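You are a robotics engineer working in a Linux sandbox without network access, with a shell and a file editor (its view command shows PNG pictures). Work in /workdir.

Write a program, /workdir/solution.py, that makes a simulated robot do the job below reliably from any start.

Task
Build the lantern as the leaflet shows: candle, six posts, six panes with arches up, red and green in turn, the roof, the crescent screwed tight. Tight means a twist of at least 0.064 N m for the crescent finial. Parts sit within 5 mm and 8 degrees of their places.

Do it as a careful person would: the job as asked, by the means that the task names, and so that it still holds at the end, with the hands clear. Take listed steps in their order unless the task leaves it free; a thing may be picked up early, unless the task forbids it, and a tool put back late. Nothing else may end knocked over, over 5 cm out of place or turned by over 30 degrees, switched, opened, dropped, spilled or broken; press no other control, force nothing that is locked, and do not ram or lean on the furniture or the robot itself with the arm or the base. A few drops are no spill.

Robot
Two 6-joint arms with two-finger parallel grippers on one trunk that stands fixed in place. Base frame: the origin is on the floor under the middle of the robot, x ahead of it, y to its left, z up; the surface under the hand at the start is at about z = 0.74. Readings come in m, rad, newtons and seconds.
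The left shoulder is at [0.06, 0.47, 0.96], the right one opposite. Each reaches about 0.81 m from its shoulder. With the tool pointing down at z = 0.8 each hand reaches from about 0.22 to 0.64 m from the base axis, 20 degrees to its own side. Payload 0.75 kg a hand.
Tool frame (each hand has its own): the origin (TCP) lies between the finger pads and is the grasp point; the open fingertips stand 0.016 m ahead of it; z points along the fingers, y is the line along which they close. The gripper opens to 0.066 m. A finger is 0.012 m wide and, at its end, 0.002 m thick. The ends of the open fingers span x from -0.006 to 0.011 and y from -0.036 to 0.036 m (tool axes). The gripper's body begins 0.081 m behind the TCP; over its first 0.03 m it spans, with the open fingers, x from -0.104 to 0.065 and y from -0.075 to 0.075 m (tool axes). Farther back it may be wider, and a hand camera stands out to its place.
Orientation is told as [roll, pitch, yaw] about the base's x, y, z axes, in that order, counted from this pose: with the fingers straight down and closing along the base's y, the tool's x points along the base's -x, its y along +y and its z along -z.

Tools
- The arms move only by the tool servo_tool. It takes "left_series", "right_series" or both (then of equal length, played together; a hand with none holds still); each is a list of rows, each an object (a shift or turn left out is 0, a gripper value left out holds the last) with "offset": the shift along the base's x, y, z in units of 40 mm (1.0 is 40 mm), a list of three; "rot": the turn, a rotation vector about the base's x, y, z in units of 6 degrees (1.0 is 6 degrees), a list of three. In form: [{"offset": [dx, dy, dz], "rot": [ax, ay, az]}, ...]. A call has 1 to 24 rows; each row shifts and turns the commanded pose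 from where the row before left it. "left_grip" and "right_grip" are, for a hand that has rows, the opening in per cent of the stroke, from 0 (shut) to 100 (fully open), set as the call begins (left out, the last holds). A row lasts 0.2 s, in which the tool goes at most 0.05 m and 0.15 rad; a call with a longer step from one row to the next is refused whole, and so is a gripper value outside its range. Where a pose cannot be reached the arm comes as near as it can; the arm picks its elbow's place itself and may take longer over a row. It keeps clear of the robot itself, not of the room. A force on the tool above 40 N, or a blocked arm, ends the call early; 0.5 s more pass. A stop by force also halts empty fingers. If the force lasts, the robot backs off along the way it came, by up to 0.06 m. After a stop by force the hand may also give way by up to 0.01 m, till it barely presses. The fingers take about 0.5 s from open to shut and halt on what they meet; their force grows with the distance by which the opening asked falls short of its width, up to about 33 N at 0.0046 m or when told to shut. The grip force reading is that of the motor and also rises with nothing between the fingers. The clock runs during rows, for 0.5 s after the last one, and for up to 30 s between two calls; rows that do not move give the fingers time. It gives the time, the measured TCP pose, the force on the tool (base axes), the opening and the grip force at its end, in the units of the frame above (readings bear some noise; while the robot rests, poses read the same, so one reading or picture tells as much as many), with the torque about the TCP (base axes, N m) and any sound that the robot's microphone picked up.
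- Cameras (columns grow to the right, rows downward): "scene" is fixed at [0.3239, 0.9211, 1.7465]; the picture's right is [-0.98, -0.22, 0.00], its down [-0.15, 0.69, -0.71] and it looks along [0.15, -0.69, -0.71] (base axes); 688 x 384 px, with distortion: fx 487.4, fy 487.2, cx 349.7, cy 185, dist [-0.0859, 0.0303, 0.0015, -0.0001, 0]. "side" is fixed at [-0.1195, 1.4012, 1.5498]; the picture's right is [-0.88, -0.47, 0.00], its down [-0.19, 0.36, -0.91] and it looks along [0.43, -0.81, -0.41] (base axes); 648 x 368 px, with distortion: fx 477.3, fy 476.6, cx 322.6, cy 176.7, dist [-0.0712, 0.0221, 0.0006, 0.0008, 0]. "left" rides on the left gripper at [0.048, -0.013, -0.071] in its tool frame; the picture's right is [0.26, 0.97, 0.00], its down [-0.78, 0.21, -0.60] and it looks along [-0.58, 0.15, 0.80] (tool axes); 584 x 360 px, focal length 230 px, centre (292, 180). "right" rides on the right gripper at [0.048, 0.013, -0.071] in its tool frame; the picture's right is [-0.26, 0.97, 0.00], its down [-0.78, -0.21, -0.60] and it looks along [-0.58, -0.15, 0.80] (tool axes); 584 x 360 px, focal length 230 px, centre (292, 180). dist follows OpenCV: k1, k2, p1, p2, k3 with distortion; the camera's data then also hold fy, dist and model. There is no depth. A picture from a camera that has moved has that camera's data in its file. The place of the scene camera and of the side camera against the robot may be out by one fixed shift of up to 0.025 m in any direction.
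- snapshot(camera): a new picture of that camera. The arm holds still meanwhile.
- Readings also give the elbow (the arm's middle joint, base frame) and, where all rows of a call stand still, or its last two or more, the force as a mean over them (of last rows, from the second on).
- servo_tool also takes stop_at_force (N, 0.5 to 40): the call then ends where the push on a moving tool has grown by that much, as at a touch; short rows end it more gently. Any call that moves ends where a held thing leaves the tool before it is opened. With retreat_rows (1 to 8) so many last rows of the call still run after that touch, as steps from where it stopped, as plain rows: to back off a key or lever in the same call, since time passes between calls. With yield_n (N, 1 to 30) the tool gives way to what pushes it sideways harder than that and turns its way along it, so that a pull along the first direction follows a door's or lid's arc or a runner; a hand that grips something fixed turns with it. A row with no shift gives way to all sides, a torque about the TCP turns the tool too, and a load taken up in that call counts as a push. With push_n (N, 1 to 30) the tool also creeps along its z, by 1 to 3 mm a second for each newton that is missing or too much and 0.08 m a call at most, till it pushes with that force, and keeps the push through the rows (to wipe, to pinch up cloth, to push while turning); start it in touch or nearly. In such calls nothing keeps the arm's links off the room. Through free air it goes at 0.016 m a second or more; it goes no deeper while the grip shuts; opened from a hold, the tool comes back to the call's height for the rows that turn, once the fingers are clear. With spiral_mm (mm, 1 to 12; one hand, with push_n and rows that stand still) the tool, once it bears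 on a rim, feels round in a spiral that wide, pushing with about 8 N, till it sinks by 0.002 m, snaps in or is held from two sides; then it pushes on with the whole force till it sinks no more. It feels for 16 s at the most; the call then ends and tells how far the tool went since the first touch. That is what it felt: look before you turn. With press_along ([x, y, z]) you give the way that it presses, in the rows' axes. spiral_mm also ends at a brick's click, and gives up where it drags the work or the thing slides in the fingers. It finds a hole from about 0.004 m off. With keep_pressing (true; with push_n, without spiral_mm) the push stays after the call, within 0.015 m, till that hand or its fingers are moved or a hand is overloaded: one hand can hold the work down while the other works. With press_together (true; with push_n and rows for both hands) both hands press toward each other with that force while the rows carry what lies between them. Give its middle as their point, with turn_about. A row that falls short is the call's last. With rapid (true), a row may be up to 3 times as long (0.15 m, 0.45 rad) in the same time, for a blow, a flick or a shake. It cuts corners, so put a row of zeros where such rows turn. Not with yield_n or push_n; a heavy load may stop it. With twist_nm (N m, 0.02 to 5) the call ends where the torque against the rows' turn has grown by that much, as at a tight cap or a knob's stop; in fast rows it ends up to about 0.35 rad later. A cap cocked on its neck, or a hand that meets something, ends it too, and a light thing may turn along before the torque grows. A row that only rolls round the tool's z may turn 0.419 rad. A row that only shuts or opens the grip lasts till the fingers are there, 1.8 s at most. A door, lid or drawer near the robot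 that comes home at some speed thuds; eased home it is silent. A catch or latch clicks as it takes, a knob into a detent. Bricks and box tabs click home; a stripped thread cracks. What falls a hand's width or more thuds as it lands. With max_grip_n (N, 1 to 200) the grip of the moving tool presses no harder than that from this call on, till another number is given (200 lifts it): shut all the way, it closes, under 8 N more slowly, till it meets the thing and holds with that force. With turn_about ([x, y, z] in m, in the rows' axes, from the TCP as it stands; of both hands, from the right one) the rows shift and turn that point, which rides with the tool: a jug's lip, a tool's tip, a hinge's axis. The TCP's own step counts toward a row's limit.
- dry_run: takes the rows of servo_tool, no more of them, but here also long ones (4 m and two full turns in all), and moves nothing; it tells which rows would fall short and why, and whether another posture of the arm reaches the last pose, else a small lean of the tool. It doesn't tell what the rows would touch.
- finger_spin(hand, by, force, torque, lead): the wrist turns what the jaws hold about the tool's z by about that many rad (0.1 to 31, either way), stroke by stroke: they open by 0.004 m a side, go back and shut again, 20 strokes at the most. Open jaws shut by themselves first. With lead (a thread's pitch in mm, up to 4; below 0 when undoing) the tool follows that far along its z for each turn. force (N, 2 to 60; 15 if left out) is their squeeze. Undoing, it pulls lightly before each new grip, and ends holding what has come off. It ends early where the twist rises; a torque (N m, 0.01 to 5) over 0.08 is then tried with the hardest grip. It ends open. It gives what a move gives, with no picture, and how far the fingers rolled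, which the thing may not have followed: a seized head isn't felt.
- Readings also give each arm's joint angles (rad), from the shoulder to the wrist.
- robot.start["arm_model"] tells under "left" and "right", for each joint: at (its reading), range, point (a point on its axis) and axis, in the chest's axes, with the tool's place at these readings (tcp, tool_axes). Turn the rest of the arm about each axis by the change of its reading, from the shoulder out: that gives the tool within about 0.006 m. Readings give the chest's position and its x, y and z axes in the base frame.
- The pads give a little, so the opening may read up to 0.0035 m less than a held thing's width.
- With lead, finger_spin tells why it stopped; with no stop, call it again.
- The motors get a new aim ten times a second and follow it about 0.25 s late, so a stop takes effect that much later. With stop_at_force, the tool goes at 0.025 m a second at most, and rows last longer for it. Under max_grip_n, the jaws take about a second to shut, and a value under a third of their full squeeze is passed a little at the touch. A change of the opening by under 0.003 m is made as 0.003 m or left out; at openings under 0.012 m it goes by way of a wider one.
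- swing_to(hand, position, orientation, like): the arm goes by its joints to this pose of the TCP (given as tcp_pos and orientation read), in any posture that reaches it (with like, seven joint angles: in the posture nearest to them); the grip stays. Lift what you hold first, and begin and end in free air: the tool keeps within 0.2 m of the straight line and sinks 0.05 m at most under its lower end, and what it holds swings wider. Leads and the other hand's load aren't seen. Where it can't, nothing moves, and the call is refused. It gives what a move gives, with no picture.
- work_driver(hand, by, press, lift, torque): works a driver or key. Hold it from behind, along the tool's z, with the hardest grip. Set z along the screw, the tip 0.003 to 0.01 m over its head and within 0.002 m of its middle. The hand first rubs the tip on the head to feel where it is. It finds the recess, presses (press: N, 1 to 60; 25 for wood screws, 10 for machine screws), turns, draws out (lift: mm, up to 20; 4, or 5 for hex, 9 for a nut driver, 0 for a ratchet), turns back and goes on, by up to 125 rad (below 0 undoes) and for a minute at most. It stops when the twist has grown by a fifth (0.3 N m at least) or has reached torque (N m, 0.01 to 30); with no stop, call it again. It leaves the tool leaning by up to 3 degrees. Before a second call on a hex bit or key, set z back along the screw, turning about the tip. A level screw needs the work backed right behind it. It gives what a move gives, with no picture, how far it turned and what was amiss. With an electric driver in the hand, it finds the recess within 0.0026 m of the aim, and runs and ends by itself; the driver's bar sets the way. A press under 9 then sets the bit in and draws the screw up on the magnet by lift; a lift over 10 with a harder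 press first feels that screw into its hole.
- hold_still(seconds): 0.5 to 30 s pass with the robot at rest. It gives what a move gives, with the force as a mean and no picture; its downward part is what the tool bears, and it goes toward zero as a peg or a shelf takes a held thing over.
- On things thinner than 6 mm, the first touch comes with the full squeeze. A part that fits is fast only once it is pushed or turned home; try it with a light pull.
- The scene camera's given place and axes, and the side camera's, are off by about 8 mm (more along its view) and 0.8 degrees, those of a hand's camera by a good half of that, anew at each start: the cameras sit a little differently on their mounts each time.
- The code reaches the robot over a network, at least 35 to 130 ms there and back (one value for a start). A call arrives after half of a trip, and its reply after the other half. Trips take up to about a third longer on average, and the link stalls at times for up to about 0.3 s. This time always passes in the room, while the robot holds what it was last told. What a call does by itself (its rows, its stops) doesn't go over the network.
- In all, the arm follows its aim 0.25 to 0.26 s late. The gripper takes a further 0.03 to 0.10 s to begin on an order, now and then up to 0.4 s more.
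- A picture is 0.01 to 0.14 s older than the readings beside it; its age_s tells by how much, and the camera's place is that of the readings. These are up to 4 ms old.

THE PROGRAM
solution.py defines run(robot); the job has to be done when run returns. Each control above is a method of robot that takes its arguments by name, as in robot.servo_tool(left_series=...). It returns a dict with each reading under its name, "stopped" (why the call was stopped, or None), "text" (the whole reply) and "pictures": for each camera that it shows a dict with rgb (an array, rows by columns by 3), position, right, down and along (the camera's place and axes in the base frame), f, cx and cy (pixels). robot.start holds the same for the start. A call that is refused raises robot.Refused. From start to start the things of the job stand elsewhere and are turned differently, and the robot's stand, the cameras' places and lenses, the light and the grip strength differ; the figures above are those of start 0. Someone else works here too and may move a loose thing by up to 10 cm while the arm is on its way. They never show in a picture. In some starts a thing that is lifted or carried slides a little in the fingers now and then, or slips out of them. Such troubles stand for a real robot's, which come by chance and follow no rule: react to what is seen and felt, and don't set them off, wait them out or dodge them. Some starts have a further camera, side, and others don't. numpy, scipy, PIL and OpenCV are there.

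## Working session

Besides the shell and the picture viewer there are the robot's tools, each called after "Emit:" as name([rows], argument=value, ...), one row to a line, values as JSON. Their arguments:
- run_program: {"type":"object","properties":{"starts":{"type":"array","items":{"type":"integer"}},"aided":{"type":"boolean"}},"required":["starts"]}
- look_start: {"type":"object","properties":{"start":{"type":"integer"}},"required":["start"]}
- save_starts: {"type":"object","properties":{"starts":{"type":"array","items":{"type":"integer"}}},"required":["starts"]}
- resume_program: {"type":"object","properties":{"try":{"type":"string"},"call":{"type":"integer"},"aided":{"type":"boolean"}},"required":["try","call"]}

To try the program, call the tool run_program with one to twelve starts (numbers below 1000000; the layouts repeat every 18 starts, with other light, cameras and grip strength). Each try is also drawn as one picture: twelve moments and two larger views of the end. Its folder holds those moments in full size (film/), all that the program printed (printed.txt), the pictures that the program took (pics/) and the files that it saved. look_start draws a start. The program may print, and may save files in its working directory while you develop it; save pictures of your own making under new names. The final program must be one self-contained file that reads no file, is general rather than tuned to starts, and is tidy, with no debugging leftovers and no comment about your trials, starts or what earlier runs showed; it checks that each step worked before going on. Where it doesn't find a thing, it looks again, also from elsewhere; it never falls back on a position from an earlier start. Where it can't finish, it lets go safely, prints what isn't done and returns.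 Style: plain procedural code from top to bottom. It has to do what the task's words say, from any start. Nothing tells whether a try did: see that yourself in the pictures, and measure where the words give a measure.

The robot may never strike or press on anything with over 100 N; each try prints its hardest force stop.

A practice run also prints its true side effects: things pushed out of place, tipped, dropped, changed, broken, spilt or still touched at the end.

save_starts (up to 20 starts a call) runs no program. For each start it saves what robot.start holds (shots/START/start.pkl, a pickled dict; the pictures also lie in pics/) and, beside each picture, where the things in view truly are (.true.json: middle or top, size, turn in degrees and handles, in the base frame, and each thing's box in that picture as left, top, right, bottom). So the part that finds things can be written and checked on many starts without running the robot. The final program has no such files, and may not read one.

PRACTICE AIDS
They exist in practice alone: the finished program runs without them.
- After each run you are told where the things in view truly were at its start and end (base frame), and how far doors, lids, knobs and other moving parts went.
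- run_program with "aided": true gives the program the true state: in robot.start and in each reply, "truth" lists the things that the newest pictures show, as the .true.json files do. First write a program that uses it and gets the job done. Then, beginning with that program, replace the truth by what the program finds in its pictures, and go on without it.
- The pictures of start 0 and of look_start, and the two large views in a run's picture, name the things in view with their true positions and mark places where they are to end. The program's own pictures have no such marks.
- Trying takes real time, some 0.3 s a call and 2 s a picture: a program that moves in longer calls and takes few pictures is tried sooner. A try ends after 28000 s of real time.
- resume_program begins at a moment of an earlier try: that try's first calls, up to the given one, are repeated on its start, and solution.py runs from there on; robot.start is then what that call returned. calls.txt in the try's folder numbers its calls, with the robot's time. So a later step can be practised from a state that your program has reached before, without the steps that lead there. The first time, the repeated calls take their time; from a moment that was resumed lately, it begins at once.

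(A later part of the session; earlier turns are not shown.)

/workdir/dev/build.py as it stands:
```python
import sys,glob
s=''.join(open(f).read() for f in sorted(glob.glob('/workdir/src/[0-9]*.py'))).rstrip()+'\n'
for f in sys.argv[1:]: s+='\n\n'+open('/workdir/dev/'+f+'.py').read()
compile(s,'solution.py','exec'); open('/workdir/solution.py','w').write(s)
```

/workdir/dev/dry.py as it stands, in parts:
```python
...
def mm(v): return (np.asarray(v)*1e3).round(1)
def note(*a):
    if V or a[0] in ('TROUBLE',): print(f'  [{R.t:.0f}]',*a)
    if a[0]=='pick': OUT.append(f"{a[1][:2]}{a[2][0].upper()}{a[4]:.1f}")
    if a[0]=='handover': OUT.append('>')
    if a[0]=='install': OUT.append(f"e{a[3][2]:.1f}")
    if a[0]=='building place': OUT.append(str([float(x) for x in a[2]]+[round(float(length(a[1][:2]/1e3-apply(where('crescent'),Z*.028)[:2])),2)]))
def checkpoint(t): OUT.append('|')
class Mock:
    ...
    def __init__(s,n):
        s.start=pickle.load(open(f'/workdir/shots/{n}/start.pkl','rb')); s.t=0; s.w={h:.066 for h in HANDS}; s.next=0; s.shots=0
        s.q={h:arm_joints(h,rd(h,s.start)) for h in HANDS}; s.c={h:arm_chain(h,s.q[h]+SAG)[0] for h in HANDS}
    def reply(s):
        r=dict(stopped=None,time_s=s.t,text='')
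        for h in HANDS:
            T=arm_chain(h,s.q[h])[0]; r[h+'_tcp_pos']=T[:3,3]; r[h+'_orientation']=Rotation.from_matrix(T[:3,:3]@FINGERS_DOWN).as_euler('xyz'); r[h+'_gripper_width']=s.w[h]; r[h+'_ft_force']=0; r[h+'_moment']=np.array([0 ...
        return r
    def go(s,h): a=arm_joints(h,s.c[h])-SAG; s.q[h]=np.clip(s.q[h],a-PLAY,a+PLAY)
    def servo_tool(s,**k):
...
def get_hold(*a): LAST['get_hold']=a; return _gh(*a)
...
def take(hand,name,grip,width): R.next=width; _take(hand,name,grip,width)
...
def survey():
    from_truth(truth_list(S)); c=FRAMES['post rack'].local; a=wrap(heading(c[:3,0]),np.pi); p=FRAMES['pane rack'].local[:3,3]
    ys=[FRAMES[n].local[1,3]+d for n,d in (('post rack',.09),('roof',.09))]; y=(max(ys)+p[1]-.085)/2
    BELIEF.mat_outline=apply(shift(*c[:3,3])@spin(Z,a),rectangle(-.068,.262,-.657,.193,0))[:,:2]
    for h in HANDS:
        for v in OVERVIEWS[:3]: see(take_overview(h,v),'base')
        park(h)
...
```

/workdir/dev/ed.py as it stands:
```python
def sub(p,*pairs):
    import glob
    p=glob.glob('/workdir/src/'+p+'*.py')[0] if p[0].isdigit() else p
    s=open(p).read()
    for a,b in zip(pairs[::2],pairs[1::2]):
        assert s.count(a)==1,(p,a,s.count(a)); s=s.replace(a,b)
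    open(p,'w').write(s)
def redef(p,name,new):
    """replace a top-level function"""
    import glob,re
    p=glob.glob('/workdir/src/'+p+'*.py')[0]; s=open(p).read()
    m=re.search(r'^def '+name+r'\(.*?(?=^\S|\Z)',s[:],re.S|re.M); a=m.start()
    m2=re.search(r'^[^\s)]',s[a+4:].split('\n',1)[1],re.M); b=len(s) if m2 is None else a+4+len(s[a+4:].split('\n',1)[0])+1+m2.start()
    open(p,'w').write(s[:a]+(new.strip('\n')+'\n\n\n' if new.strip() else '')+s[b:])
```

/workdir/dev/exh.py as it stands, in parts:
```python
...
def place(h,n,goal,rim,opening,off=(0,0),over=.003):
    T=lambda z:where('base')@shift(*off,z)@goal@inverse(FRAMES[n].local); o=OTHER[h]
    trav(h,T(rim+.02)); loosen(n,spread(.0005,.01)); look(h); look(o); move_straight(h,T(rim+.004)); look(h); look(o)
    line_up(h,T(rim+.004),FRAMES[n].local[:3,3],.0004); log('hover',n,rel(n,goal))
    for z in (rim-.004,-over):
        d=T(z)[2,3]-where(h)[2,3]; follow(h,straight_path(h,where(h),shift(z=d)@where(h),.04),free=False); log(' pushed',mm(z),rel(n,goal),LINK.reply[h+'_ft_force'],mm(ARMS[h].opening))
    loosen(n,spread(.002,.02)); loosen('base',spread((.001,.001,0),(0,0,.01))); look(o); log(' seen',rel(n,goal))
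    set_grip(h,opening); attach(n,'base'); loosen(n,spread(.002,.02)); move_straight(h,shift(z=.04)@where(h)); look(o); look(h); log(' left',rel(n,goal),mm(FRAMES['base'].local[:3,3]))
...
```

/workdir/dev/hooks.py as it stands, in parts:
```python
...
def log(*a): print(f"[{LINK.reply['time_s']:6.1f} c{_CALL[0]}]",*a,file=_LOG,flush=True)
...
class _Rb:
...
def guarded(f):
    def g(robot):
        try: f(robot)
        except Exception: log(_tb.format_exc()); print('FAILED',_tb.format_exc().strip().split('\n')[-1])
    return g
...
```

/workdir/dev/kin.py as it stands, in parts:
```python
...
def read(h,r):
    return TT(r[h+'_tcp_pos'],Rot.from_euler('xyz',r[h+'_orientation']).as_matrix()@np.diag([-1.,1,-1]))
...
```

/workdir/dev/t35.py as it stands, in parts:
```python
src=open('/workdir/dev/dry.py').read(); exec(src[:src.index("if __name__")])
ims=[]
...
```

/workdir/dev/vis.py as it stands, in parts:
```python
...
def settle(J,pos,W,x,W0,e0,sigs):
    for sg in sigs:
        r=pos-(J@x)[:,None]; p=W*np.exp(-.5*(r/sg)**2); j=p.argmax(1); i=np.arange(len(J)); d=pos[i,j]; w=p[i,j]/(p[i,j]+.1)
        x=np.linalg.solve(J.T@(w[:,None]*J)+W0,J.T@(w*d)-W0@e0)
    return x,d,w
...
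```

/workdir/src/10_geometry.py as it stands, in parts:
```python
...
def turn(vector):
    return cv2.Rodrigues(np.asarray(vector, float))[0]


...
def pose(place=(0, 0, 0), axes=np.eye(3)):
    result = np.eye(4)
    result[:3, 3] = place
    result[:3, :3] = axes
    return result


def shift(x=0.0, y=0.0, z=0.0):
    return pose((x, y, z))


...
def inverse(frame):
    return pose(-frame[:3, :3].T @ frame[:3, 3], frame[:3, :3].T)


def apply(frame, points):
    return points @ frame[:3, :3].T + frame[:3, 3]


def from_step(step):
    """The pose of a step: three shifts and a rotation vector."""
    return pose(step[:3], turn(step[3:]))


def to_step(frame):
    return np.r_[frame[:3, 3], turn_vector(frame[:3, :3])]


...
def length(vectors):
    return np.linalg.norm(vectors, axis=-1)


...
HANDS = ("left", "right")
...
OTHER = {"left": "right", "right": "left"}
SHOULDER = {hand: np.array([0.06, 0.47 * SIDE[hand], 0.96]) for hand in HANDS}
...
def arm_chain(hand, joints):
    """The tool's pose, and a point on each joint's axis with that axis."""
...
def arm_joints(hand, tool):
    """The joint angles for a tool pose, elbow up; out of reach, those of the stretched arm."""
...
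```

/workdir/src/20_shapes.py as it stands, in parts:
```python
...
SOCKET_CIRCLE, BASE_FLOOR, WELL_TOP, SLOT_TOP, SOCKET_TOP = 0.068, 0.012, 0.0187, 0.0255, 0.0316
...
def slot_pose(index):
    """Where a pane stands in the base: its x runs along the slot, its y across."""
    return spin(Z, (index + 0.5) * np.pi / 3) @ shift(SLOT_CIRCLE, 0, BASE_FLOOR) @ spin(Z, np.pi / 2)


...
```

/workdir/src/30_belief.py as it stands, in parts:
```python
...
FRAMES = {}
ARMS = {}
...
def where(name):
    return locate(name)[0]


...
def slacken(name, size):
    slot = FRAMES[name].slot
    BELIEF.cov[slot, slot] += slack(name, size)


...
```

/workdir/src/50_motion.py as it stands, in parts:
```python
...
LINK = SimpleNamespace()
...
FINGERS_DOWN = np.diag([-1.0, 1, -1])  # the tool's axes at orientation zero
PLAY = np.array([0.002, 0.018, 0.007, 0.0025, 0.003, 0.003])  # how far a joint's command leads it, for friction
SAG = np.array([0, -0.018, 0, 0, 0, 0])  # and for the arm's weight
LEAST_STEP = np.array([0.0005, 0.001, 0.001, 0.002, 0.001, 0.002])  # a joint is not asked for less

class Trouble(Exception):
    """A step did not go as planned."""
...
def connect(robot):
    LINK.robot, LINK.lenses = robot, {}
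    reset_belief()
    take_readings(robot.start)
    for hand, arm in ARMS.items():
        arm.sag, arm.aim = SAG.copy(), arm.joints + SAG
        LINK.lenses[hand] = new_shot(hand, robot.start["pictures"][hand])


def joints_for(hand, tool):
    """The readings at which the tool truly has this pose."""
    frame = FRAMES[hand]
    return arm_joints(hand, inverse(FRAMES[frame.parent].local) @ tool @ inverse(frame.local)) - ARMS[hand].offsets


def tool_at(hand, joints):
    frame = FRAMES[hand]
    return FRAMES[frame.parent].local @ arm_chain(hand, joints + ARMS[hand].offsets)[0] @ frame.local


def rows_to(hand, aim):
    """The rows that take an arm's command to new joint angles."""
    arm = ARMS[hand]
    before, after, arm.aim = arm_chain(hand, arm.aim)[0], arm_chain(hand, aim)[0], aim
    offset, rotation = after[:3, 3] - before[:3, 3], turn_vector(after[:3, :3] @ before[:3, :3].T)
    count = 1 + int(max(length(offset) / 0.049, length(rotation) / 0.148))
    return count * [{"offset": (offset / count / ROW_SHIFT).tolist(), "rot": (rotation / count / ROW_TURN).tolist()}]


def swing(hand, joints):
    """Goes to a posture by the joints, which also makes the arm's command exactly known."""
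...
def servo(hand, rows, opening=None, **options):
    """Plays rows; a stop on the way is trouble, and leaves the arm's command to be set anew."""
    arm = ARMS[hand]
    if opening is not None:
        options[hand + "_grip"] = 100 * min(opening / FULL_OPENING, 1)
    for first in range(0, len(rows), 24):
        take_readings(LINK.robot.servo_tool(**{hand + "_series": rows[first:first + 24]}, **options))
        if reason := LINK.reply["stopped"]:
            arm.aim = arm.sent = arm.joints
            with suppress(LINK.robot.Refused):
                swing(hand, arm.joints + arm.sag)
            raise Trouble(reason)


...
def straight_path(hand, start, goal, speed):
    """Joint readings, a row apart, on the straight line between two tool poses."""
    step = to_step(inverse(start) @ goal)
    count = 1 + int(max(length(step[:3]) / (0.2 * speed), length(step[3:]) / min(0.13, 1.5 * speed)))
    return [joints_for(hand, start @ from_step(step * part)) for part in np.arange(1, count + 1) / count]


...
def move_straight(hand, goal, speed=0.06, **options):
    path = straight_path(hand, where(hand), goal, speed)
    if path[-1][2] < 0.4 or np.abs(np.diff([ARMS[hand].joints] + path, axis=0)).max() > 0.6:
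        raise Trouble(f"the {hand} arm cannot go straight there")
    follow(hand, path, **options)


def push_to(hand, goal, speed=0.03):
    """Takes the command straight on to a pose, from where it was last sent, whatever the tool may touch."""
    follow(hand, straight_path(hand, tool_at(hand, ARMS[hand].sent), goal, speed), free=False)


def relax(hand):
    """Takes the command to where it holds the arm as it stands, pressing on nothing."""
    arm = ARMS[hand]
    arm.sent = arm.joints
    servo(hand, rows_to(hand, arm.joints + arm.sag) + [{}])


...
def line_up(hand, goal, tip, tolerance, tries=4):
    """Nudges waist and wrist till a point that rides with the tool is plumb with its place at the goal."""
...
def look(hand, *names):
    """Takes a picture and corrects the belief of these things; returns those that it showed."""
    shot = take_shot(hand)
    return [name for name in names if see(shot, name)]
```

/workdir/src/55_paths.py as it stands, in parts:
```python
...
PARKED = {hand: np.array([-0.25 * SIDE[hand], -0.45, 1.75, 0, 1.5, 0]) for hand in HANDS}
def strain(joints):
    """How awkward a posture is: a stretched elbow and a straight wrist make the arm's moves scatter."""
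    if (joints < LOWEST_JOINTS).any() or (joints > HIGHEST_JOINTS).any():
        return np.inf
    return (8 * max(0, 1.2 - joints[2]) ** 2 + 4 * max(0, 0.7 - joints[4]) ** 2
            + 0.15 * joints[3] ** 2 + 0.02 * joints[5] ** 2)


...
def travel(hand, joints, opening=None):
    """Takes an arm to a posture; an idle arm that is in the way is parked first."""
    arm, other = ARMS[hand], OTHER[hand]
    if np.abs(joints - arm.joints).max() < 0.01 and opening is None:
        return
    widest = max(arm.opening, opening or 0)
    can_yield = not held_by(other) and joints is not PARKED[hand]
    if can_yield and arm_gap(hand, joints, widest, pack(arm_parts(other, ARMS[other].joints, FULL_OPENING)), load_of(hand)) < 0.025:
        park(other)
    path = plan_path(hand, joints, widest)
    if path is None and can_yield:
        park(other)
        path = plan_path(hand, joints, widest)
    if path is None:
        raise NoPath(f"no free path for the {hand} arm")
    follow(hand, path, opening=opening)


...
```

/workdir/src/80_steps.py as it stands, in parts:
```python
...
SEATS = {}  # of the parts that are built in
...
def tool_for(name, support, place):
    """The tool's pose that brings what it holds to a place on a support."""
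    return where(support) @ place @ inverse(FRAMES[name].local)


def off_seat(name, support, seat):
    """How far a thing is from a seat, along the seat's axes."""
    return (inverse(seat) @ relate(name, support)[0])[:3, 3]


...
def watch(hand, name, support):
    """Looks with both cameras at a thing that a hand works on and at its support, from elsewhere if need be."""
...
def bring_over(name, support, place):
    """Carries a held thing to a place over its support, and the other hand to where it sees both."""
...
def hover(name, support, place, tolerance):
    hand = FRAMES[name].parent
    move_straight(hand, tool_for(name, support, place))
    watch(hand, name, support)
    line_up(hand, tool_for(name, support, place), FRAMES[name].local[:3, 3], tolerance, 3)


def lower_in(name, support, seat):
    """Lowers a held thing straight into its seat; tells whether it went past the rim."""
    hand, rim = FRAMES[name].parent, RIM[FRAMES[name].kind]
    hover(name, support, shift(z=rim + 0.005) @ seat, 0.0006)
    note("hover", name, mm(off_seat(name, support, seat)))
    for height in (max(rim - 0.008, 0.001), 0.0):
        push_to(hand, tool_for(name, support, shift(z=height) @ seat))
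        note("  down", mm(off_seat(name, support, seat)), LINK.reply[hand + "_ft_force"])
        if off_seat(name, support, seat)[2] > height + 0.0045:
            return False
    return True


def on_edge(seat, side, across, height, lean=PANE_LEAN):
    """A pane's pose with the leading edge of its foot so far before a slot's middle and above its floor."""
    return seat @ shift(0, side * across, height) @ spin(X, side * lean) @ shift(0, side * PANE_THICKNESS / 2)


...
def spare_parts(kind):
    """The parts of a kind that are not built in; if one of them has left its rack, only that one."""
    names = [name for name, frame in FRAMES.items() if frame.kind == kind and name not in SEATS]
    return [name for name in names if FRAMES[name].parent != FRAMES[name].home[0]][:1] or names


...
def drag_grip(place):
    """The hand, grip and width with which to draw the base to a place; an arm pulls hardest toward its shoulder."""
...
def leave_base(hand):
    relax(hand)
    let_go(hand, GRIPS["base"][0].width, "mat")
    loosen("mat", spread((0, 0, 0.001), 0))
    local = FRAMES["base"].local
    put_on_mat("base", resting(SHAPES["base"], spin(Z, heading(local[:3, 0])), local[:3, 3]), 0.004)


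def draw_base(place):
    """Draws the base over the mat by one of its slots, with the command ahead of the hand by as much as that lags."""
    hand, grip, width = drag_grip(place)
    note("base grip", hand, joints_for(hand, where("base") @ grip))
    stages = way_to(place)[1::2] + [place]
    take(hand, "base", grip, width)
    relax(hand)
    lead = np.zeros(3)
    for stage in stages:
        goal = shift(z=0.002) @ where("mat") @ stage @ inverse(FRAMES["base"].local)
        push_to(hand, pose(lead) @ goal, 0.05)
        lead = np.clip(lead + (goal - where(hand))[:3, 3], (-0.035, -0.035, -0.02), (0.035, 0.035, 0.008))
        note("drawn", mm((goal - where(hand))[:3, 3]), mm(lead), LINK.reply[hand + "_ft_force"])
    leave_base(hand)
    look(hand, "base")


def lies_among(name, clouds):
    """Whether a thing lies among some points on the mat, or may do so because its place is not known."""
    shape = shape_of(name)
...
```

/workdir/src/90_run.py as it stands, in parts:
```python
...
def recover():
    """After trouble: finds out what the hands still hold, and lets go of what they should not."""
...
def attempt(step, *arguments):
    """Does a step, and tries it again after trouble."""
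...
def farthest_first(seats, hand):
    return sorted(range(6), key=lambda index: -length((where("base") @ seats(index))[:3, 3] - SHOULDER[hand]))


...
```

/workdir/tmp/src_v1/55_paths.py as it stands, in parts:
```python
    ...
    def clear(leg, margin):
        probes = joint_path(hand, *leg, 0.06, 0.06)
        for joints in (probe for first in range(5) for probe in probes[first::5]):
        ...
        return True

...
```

```bash
cd /workdir; python3 - <<'EOF'
exec(open('dev/ed.py').read())
sub('50','''PLAY = np.array([0.002, 0.018, 0.007, 0.0025, 0.003, 0.003])  # how far a joint's command leads it, for friction
SAG = np.array([0, -0.018, 0, 0, 0, 0])  # and for the arm's weight
''','''PLAY = np.array([0.002, 0.003, 0.006, 0.0025, 0.003, 0.003])  # how far a joint's command leads it, for friction
SHOULDER_PLAY, SHOULDER_SAG = 0.035, -0.056  # more of that, and the lead for the arm's weight, for each metre of reach
''','''        arm.sag, arm.aim = SAG.copy(), arm.joints + SAG
''','''        arm.sag, arm.aim = np.zeros(6), arm.joints
''','swing(hand, arm.joints + arm.sag)','swing(hand, balance(hand, arm.joints)[0])',
'rows_to(hand, arm.joints + arm.sag)','rows_to(hand, balance(hand, arm.joints)[0])',
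'''def rows_to(hand, aim):''','''def balance(hand, joints):
    """The command that bears an arm's weight in a posture, and the play that friction leaves round it."""
    reach = np.eye(6)[1] * length((arm_chain(hand, joints)[1][4] - SHOULDER[hand])[:2])
    return joints + ARMS[hand].sag + SHOULDER_SAG * reach, PLAY + SHOULDER_PLAY * reach


def rows_to(hand, aim):''',
'free=False)','learning=0)')
redef('50','follow','''
def follow(hand, path, learning=0.4, **options):
    """Goes through joint readings, one to a row, with each joint's command leading it by its friction.

    A share of how far the joints end behind the path is added to the commands of later moves.
    """
    arm = ARMS[hand]
    reached, way, rows = arm.joints, np.zeros(6), []
    for joints in path:
        moves = np.abs(joints - reached) > LEAST_STEP
        way, reached = np.where(moves, np.sign(joints - reached), way), np.where(moves, joints, reached)
        middle, play = balance(hand, reached)
        rows += rows_to(hand, middle + np.where(way == 0, np.clip(arm.aim - middle, -play, play), way * play))
    arm.sent = reached
    servo(hand, rows + [{}], **options)
    if learning and np.abs(reached - arm.joints).max() > 0.12:
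        raise Trouble(f"the {hand} arm did not get where it was sent")
    arm.sag = arm.sag + learning * np.abs(way) * (reached - arm.joints)
''')
sub('50','''def push_to(hand, goal, speed=0.03):
    """Takes the command straight on to a pose, from where it was last sent, whatever the tool may touch."""
    follow(hand, straight_path(hand, tool_at(hand, ARMS[hand].sent), goal, speed), learning=0)
''','''def settle(hand, goal, tip, tolerance, speed=0.04):
    """Goes straight to a pose in free air, and again while a point that rides with the tool misses its place there."""
    for _ in range(3):
        move_straight(hand, goal, speed, learning=0.8)
        if length(apply(goal, tip) - apply(where(hand), tip)) < tolerance:
            break


def push_to(hand, goal, speed=0.03, learning=0):
    """Takes the command straight on to a pose, from where it was last sent, whatever the tool may touch."""
    follow(hand, straight_path(hand, tool_at(hand, ARMS[hand].sent), goal, speed), learning)
''')
sub('55','follow(hand, path, opening=opening)','follow(hand, path, 0.6, opening=opening)')
redef('80','draw_base','''
def draw_base(place):
    """Draws the base over the mat by one of its slots, each joint's command ahead of it by as much as it lags."""
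    hand, grip, width = drag_grip(place)
    note("base grip", hand, joints_for(hand, where("base") @ grip))
    stages = way_to(place, 0.012)
    take(hand, "base", grip, width)
    relax(hand)
    sag = ARMS[hand].sag
    try:
        for stage in stages + [place]:
            goal = shift(z=0.001) @ where("mat") @ stage @ inverse(FRAMES["base"].local)
            push_to(hand, goal, 0.04, learning=0.7)
            note("drawn", mm((goal - where(hand))[:3, 3]), mm(ARMS[hand].sag - sag), LINK.reply[hand + "_ft_force"])
    finally:
        ARMS[hand].sag = sag
    leave_base(hand)
    look(hand, "base")
''')
redef('80','way_to','''
def way_to(place, spacing=0.02):
    """The base's poses on the mat, on its straight way to a place."""
    here = FRAMES["base"].local
    step = to_step(inverse(here) @ place)
    count = 3 + int(length(step[:3]) / spacing)
    return [here @ from_step(step * index / count) for index in range(1, count + 1)]
''')
sub('80','''def lower_in(name, support, seat):
    """Lowers a held thing straight into its seat; tells whether it went past the rim."""
''','''def wiggle_down(name, support, seat):
    """Works a snug thing down to its seat by pressing it round in small circles."""
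    for index in range(10):
        if off_seat(name, support, seat)[2] < 0.0015:
            break
        push_to(FRAMES[name].parent, tool_for(name, support, pose(turn(Z * 2 * index) @ (0.0012, 0, -0.002 - 0.0005 * index)) @ seat))
        note("  wiggle", mm(off_seat(name, support, seat)))


def lower_in(name, support, seat):
    """Lowers a held thing straight into its seat; tells whether it went past the rim."""
''','''        if off_seat(name, support, seat)[2] > height + 0.0045:
            return False
    return True
''','''        if off_seat(name, support, seat)[2] > min(height + 0.0055, rim):
            return False
    if FRAMES[name].kind == "candle":
        wiggle_down(name, support, seat)
    return off_seat(name, support, seat)[2] < 0.0045
''','(max(rim - 0.008, 0.001), 0.0)','(max(rim - 0.008, 0.001), -0.001)')
s=open('dev/dry.py').read()
s=s.replace("s.q[h]+SAG","s.q[h]").replace("def go(s,h): a=arm_joints(h,s.c[h])-SAG; s.q[h]=np.clip(s.q[h],a-PLAY,a+PLAY)",
"def go(s,h): a=arm_joints(h,s.c[h]); r=np.eye(6)[1]*length((arm_chain(h,a-.05*np.eye(6)[1]*-.5)[1][4]-SHOULDER[h])[:2]); a=a-SHOULDER_SAG*r; p=PLAY+SHOULDER_PLAY*r; s.q[h]=np.clip(s.q[h],a-p,a+p)")
open('dev/dry.py','w').write(s)
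EOF
cat > dev/e18.py <<'EOF'
def bench(name,seat,side,lean):
    hand=FRAMES[name].parent; foot=FRAMES[name].local[:3,3]; T=[]
    E=lambda a,h,l=lean: tool_for(name,'base',on_edge(seat,side,a,h,l))
    def rec(t=''): o=mm(off_seat(name,'base',seat)); T.append(f"{t}{o[1]*side:.1f}/{o[2]:.1f}"); return o[2]*1e-3
    move_straight(hand,E(.014,.036)); hover(name,'base',on_edge(seat,side,.0105,.027,lean),.001); rec('H'); c=_CALL[0]
    for a,h in ((.009,.021),(.008,.0172),(.005,.0168))+(((.003,.016),) if lean else ((-.0015,.0162),)):
        settle(hand,E(a,h),foot,.0012); rec()
    T.append(f"({_CALL[0]-c}) x{mm(off_seat(name,'base',seat))[0]:.1f}")
    if lean:
        for a,h in ((.002,.011),(-.001,.01),(-.004,.0095)):
            push_to(hand,E(a,h),.012); z=rec('c')
            if z<.0115: break
        for a,h,l in ((-.003,.008,lean/2),(-.0025,.007,0))[lean<.1:]:
            if z>.0105: push_to(hand,E(a,h,l)); z=rec('u')
    else:
        watch(hand,name,'base'); rec('L'); line_up(hand,E(-.0015,.016),FRAMES[name].local[:3,3],.0003,3); rec('l')
        push_to(hand,E(-.0015,.009),.02); z=rec('c')
    n=0
    for a,h in ((.0025,.009),(-.0025,.009),(.004,.008),(-.004,.008),(.006,.007),(-.006,.007)):
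        if z<.0115: break
        push_to(hand,E(a-.0015,h,0),.012); z=rec('d'); n+=1
    if z<.0115: push_to(hand,E(-.0015,.003,0)); z=rec('f')
    slacken(name,.001); look(OTHER[hand],'base',name); look(hand,'base',name); o=mm(off_seat(name,'base',seat))
    log('BENCH',lean,hand[0],f'e{ARMS[hand].joints[2]:.1f} s{side:.0f}','OK' if o[2]<8 and abs(o[1])<2.5 else 'BAD',n,' '.join(T),'=>',o)
    relax(hand); move_straight(hand,shift(z=.03-o[2]*1e-3)@where(hand),.04); slacken(name,.001)
def run(robot):
    connect(_Rb(robot)); SEATS.clear()
    for hand in HANDS: swing(hand,PARKED[hand])
    survey(); attempt(install,'candle',shift(z=BASE_FLOOR)); attempt(move_base); checkpoint('base'); names=spare_parts('red pane')
    first=farthest_first(socket_pose,'right')[0]
    for k,step in enumerate((-1,0,1,2,3,4)):
      try:
        name,goal=get_hold(names,[where('base')@slot_pose(first+step)]); names=[name]
        hand,goal=FRAMES[name].parent,inverse(where('base'))@goal; outside=np.sign(goal[:3,1]@goal[:3,3])
        side=min((outside,-outside),key=lambda side:.4*(side!=outside)+strain(joints_for(hand,tool_for(name,'base',on_edge(goal,side,.014,.036)))))
        for r in range(3):
            bring_over(name,'base',on_edge(goal,side,.032,.04)); bench(name,goal,side,(0,.07,.2)[(k+r)%3])
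      except Trouble as e: log('TROUBLE',e); recover()
run=guarded(run)
EOF
V=0 timeout 500 python3 dev/dry.py 3; python3 dev/build.py hooks e18
```

```text
3 cpu 68 sim 631 shots 158 | caR0.4 e1.0 | [0.511, 0.574, 0.19] | poL0.4 e1.3 poL0.2 e1.2 poL0.2 e1.3 poL0.0 e1.4 poL0.0 e1.5 poL0.0 e1.6 | paR0.8 e1.0 paR1.0 > e1.2 paR0.4 e1.3 paR0.2 e1.1 paR0.0 e1.2 paR0.2 e1.3 | roL0.2 e1.3 | crR0.1 > thread | |
```

Emit:
run_program(starts=[90,95,83,89,91,98,85], aided=true)

```text
start 90: the program ran to its end; ended at 656 s after 572 calls; force stops 0; side effects: lantern pane4 is still touched; picture: runs/038_start90/film.png
truly, at the start (base frame, m): lantern base middle [0.56, 0.064, 0.768], turned -80.0 degrees; battery candle middle [0.387, 0.159, 0.785], turned -122.0 degrees; brass post middle [0.406, 0.338, 0.817], turned -91.0 degrees; red pane middle [0.435, -0.15, 0.816], turned -91.0 degrees; brass post middle [0.406, 0.278, 0.817], turned -91.0 degrees; green pane middle [0.51, -0.15, 0.816], turned -91.0 degrees; brass post middle [0.405, 0.218, 0.817], turned -91.0 degrees; red pane middle [0.585, -0.151, 0.816], turned -91.0 degrees; brass post middle [0.466, 0.337, 0.817], turned -91.0 degrees; green pane middle [0.434, -0.235, 0.816], turned -91.0 degrees; brass post middle [0.466, 0.277, 0.817], turned -91.0 degrees; red pane middle [0.509, -0.235, 0.816], turned -91.0 degrees; brass post middle [0.465, 0.217, 0.817], turned -91.0 degrees; green pane middle [0.584, -0.236, 0.816], turned -91.0 degrees; lantern roof middle [0.611, 0.302, 0.796], turned 69.0 degrees; crescent finial middle [0.411, -0.042, 0.761], turned -140.0 degrees
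truly, at the end (base frame, m): lantern base middle [0.425, 0.084, 0.768], turned -65.0 degrees; battery candle middle [0.424, 0.084, 0.797], turned 174.0 degrees; brass post middle [0.406, 0.338, 0.817], turned -91.0 degrees; red pane middle [0.436, -0.15, 0.816], turned -91.0 degrees; brass post middle [0.405, 0.278, 0.817], turned -91.0 degrees; green pane middle [0.511, -0.151, 0.816], turned -91.0 degrees; brass post middle [0.405, 0.218, 0.817], turned -91.0 degrees; red pane middle [0.586, -0.152, 0.816], turned -91.0 degrees; brass post middle [0.466, 0.337, 0.817], turned -91.0 degrees; green pane middle [0.435, -0.235, 0.816], turned -91.0 degrees; brass post middle [0.465, 0.277, 0.817], turned -91.0 degrees; red pane middle [0.491, 0.035, 0.863], turned -126.0 degrees; brass post middle [0.465, 0.217, 0.817], turned -91.0 degrees; green pane middle [0.585, -0.237, 0.816], turned -91.0 degrees; lantern roof middle [0.611, 0.302, 0.796], turned 69.0 degrees; crescent finial middle [0.411, -0.042, 0.761], turned -140.0 degrees

start 95: the program ran to its end; ended at 820 s after 669 calls; force stops 0; side effects: lantern pane4 is still touched; picture: runs/038_start95/film.png
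truly, at the start (base frame, m): lantern base middle [0.528, 0.005, 0.768], turned -177.0 degrees; battery candle middle [0.381, 0.125, 0.785], turned 152.0 degrees; brass post middle [0.345, 0.34, 0.817], turned -90.0 degrees; red pane middle [0.378, -0.147, 0.816], turned -90.0 degrees; brass post middle [0.345, 0.28, 0.817], turned -90.0 degrees; green pane middle [0.453, -0.147, 0.816], turned -90.0 degrees; brass post middle [0.345, 0.22, 0.817], turned -90.0 degrees; red pane middle [0.528, -0.147, 0.816], turned -90.0 degrees; brass post middle [0.405, 0.34, 0.817], turned -90.0 degrees; green pane middle [0.378, -0.232, 0.816], turned -90.0 degrees; brass post middle [0.405, 0.28, 0.817], turned -90.0 degrees; red pane middle [0.453, -0.232, 0.816], turned -90.0 degrees; brass post middle [0.405, 0.22, 0.817], turned -90.0 degrees; green pane middle [0.528, -0.232, 0.816], turned -90.0 degrees; lantern roof middle [0.547, 0.25, 0.796], turned 97.0 degrees; crescent finial middle [0.351, -0.034, 0.761], turned 48.0 degrees
truly, at the end (base frame, m): lantern base middle [0.388, 0.095, 0.768], turned 178.0 degrees; battery candle middle [0.387, 0.095, 0.798], turned 29.0 degrees; brass post middle [0.345, 0.34, 0.817], turned -90.0 degrees; red pane middle [0.38, -0.147, 0.816], turned -90.0 degrees; brass post middle [0.345, 0.28, 0.817], turned -90.0 degrees; green pane middle [0.455, -0.147, 0.816], turned -90.0 degrees; brass post middle [0.345, 0.22, 0.817], turned -90.0 degrees; red pane middle [0.53, -0.148, 0.816], turned -90.0 degrees; brass post middle [0.405, 0.34, 0.817], turned -90.0 degrees; green pane middle [0.379, -0.232, 0.816], turned -90.0 degrees; brass post middle [0.405, 0.28, 0.817], turned -90.0 degrees; red pane middle [0.438, 0.064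, 0.85], turned -123.0 degrees; brass post middle [0.405, 0.22, 0.817], turned -90.0 degrees; green pane middle [0.529, -0.233, 0.816], turned -90.0 degrees; lantern roof middle [0.547, 0.25, 0.796], turned 97.0 degrees; crescent finial middle [0.351, -0.034, 0.761], turned 48.0 degrees

start 83: the program ran to its end; ended at 768 s after 637 calls; force stops 0; side effects: lantern pane0 is still touched; picture: runs/038_start83/film.png
truly, at the start (base frame, m): lantern base middle [0.591, 0.056, 0.768], turned -2.0 degrees; battery candle middle [0.376, 0.158, 0.785], turned 103.0 degrees; brass post middle [0.395, 0.39, 0.817], turned -90.0 degrees; red pane middle [0.428, -0.098, 0.816], turned -90.0 degrees; brass post middle [0.395, 0.33, 0.817], turned -90.0 degrees; green pane middle [0.503, -0.098, 0.816], turned -90.0 degrees; brass post middle [0.395, 0.27, 0.817], turned -90.0 degrees; red pane middle [0.578, -0.097, 0.816], turned -90.0 degrees; brass post middle [0.455, 0.39, 0.817], turned -90.0 degrees; green pane middle [0.428, -0.183, 0.816], turned -90.0 degrees; brass post middle [0.455, 0.33, 0.817], turned -90.0 degrees; red pane middle [0.503, -0.183, 0.816], turned -90.0 degrees; brass post middle [0.455, 0.27, 0.817], turned -90.0 degrees; green pane middle [0.578, -0.182, 0.816], turned -90.0 degrees; lantern roof middle [0.61, 0.286, 0.796], turned 119.0 degrees; crescent finial middle [0.423, -0.004, 0.761], turned 86.0 degrees
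truly, at the end (base frame, m): lantern base middle [0.433, 0.137, 0.768], turned -4.0 degrees; battery candle middle [0.433, 0.137, 0.797], turned 11.0 degrees; brass post middle [0.395, 0.39, 0.817], turned -90.0 degrees; red pane middle [0.479, 0.105, 0.848], turned -124.0 degrees; brass post middle [0.395, 0.33, 0.817], turned -90.0 degrees; green pane middle [0.504, -0.097, 0.816], turned -90.0 degrees; brass post middle [0.395, 0.27, 0.817], turned -90.0 degrees; red pane middle [0.579, -0.097, 0.816], turned -90.0 degrees; brass post middle [0.455, 0.39, 0.817], turned -90.0 degrees; green pane middle [0.429, -0.182, 0.816], turned -90.0 degrees; brass post middle [0.455, 0.33, 0.817], turned -90.0 degrees; red pane middle [0.504, -0.182, 0.816], turned -90.0 degrees; brass post middle [0.455, 0.27, 0.817], turned -90.0 degrees; green pane middle [0.579, -0.182, 0.816], turned -90.0 degrees; lantern roof middle [0.61, 0.286, 0.796], turned 119.0 degrees; crescent finial middle [0.422, -0.004, 0.761], turned 86.0 degrees

start 89: the program ran to its end; ended at 912 s after 728 calls; force stops 0; side effects: lantern pane4 is still touched; picture: runs/038_start89/film.png
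truly, at the start (base frame, m): lantern base middle [0.589, 0.039, 0.768], turned -93.0 degrees; battery candle middle [0.365, 0.075, 0.785], turned -57.0 degrees; brass post middle [0.407, 0.321, 0.817], turned -92.0 degrees; red pane middle [0.424, -0.167, 0.816], turned -92.0 degrees; brass post middle [0.405, 0.261, 0.817], turned -92.0 degrees; green pane middle [0.499, -0.169, 0.816], turned -92.0 degrees; brass post middle [0.403, 0.201, 0.817], turned -92.0 degrees; red pane middle [0.574, -0.172, 0.816], turned -92.0 degrees; brass post middle [0.467, 0.319, 0.817], turned -92.0 degrees; green pane middle [0.421, -0.252, 0.816], turned -92.0 degrees; brass post middle [0.465, 0.259, 0.817], turned -92.0 degrees; red pane middle [0.496, -0.254, 0.816], turned -92.0 degrees; brass post middle [0.463, 0.199, 0.817], turned -92.0 degrees; green pane middle [0.571, -0.257, 0.816], turned -92.0 degrees; lantern roof middle [0.629, 0.341, 0.796], turned 2.0 degrees; crescent finial middle [0.479, -0.098, 0.761], turned 153.0 degrees
truly, at the end (base frame, m): lantern base middle [0.423, 0.054, 0.768], turned -74.0 degrees; battery candle middle [0.423, 0.054, 0.797], turned -145.0 degrees; brass post middle [0.407, 0.321, 0.817], turned -92.0 degrees; red pane middle [0.426, -0.167, 0.816], turned -92.0 degrees; brass post middle [0.405, 0.261, 0.817], turned -92.0 degrees; green pane middle [0.501, -0.17, 0.816], turned -92.0 degrees; brass post middle [0.403, 0.201, 0.817], turned -92.0 degrees; red pane middle [0.576, -0.172, 0.816], turned -92.0 degrees; brass post middle [0.467, 0.319, 0.817], turned -92.0 degrees; green pane middle [0.423, -0.252, 0.816], turned -92.0 degrees; brass post middle [0.465, 0.259, 0.817], turned -92.0 degrees; red pane middle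 [0.463, 0.012, 0.851], turned -133.0 degrees; brass post middle [0.463, 0.199, 0.817], turned -92.0 degrees; green pane middle [0.573, -0.257, 0.816], turned -92.0 degrees; lantern roof middle [0.629, 0.341, 0.796], turned 2.0 degrees; crescent finial middle [0.479, -0.098, 0.761], turned 153.0 degrees

start 91: the program ran to its end; ended at 730 s after 648 calls; force stops 0; side effects: lantern pane0 is still touched; picture: runs/038_start91/film.png
truly, at the start (base frame, m): lantern base middle [0.533, 0.114, 0.768], turned -93.0 degrees; battery candle middle [0.349, 0.169, 0.785], turned -36.0 degrees; brass post middle [0.371, 0.412, 0.817], turned -93.0 degrees; red pane middle [0.382, -0.077, 0.816], turned -93.0 degrees; brass post middle [0.368, 0.352, 0.817], turned -93.0 degrees; green pane middle [0.457, -0.08, 0.816], turned -93.0 degrees; brass post middle [0.366, 0.292, 0.817], turned -93.0 degrees; red pane middle [0.532, -0.084, 0.816], turned -93.0 degrees; brass post middle [0.431, 0.409, 0.817], turned -93.0 degrees; green pane middle [0.379, -0.162, 0.816], turned -93.0 degrees; brass post middle [0.428, 0.349, 0.817], turned -93.0 degrees; red pane middle [0.454, -0.165, 0.816], turned -93.0 degrees; brass post middle [0.425, 0.289, 0.817], turned -93.0 degrees; green pane middle [0.528, -0.168, 0.816], turned -93.0 degrees; lantern roof middle [0.568, 0.461, 0.796], turned -20.0 degrees; crescent finial middle [0.585, -0.048, 0.761], turned -117.0 degrees
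truly, at the end (base frame, m): lantern base middle [0.404, 0.107, 0.768], turned -92.0 degrees; battery candle middle [0.404, 0.106, 0.798], turned -77.0 degrees; brass post middle [0.371, 0.411, 0.817], turned -93.0 degrees; red pane middle [0.461, 0.105, 0.851], turned -92.0 degrees; brass post middle [0.368, 0.351, 0.817], turned -93.0 degrees; green pane middle [0.459, -0.081, 0.816], turned -93.0 degrees; brass post middle [0.365, 0.292, 0.817], turned -93.0 degrees; red pane middle [0.534, -0.084, 0.816], turned -93.0 degrees; brass post middle [0.431, 0.409, 0.817], turned -93.0 degrees; green pane middle [0.38, -0.162, 0.816], turned -93.0 degrees; brass post middle [0.428, 0.349, 0.817], turned -93.0 degrees; red pane middle [0.455, -0.165, 0.816], turned -93.0 degrees; brass post middle [0.425, 0.289, 0.817], turned -93.0 degrees; green pane middle [0.53, -0.169, 0.816], turned -93.0 degrees; lantern roof middle [0.568, 0.461, 0.796], turned -20.0 degrees; crescent finial middle [0.584, -0.049, 0.761], turned -117.0 degrees

start 98: the program ran to its end; ended at 717 s after 618 calls; force stops 0; side effects: lantern pane4 is still touched; picture: runs/038_start98/film.png
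truly, at the start (base frame, m): lantern base middle [0.537, 0.007, 0.768], turned 47.0 degrees; battery candle middle [0.384, 0.357, 0.785], turned -16.0 degrees; brass post middle [0.336, 0.296, 0.817], turned -89.0 degrees; red pane middle [0.374, -0.191, 0.816], turned -89.0 degrees; brass post middle [0.337, 0.236, 0.817], turned -89.0 degrees; green pane middle [0.449, -0.19, 0.816], turned -89.0 degrees; brass post middle [0.337, 0.176, 0.817], turned -89.0 degrees; red pane middle [0.524, -0.189, 0.816], turned -89.0 degrees; brass post middle [0.396, 0.297, 0.817], turned -89.0 degrees; green pane middle [0.375, -0.276, 0.816], turned -89.0 degrees; brass post middle [0.397, 0.237, 0.817], turned -89.0 degrees; red pane middle [0.45, -0.275, 0.816], turned -89.0 degrees; brass post middle [0.397, 0.177, 0.817], turned -89.0 degrees; green pane middle [0.525, -0.274, 0.816], turned -89.0 degrees; lantern roof middle [0.564, 0.326, 0.796], turned 19.0 degrees; crescent finial middle [0.586, -0.22, 0.761], turned 178.0 degrees
truly, at the end (base frame, m): lantern base middle [0.361, 0.041, 0.768], turned 54.0 degrees; battery candle middle [0.361, 0.041, 0.797], turned 113.0 degrees; brass post middle [0.336, 0.296, 0.817], turned -89.0 degrees; red pane middle [0.376, -0.191, 0.816], turned -89.0 degrees; brass post middle [0.336, 0.236, 0.817], turned -89.0 degrees; green pane middle [0.451, -0.19, 0.816], turned -89.0 degrees; brass post middle [0.337, 0.176, 0.817], turned -89.0 degrees; red pane middle [0.526, -0.189, 0.816], turned -89.0 degrees; brass post middle [0.396, 0.297, 0.817], turned -89.0 degrees; green pane middle [0.377, -0.276, 0.816], turned -89.0 degrees; brass post middle [0.396, 0.237, 0.817], turned -89.0 degrees; red pane middle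 [0.407, 0.008, 0.85], turned -125.0 degrees; brass post middle [0.397, 0.177, 0.817], turned -89.0 degrees; green pane middle [0.527, -0.274, 0.816], turned -89.0 degrees; lantern roof middle [0.564, 0.326, 0.796], turned 19.0 degrees; crescent finial middle [0.586, -0.22, 0.761], turned 178.0 degrees

start 85: the program ran to its end; ended at 690 s after 594 calls; force stops 0; side effects: lantern pane4 is still touched; picture: runs/038_start85/film.png
truly, at the start (base frame, m): lantern base middle [0.528, 0.03, 0.768], turned -91.0 degrees; battery candle middle [0.331, 0.082, 0.785], turned 68.0 degrees; brass post middle [0.36, 0.324, 0.817], turned -91.0 degrees; red pane middle [0.382, -0.164, 0.816], turned -91.0 degrees; brass post middle [0.359, 0.264, 0.817], turned -91.0 degrees; green pane middle [0.457, -0.166, 0.816], turned -91.0 degrees; brass post middle [0.358, 0.204, 0.817], turned -91.0 degrees; red pane middle [0.532, -0.168, 0.816], turned -91.0 degrees; brass post middle [0.42, 0.322, 0.817], turned -91.0 degrees; green pane middle [0.38, -0.249, 0.816], turned -91.0 degrees; brass post middle [0.419, 0.262, 0.817], turned -91.0 degrees; red pane middle [0.455, -0.251, 0.816], turned -91.0 degrees; brass post middle [0.418, 0.203, 0.817], turned -91.0 degrees; green pane middle [0.53, -0.253, 0.816], turned -91.0 degrees; lantern roof middle [0.588, 0.246, 0.796], turned -96.0 degrees; crescent finial middle [0.386, -0.092, 0.761], turned 161.0 degrees
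truly, at the end (base frame, m): lantern base middle [0.379, 0.066, 0.768], turned -70.0 degrees; battery candle middle [0.379, 0.066, 0.798], turned -168.0 degrees; brass post middle [0.36, 0.324, 0.817], turned -91.0 degrees; red pane middle [0.384, -0.164, 0.816], turned -91.0 degrees; brass post middle [0.359, 0.264, 0.817], turned -91.0 degrees; green pane middle [0.458, -0.166, 0.816], turned -91.0 degrees; brass post middle [0.357, 0.204, 0.817], turned -91.0 degrees; red pane middle [0.533, -0.168, 0.816], turned -91.0 degrees; brass post middle [0.42, 0.322, 0.817], turned -91.0 degrees; green pane middle [0.381, -0.249, 0.816], turned -91.0 degrees; brass post middle [0.419, 0.262, 0.817], turned -91.0 degrees; red pane middle [0.422, 0.032, 0.849], turned -130.0 degrees; brass post middle [0.417, 0.202, 0.817], turned -91.0 degrees; green pane middle [0.531, -0.253, 0.816], turned -91.0 degrees; lantern roof middle [0.587, 0.246, 0.796], turned -96.0 degrees; crescent finial middle [0.385, -0.092, 0.761], turned 161.0 degrees
```

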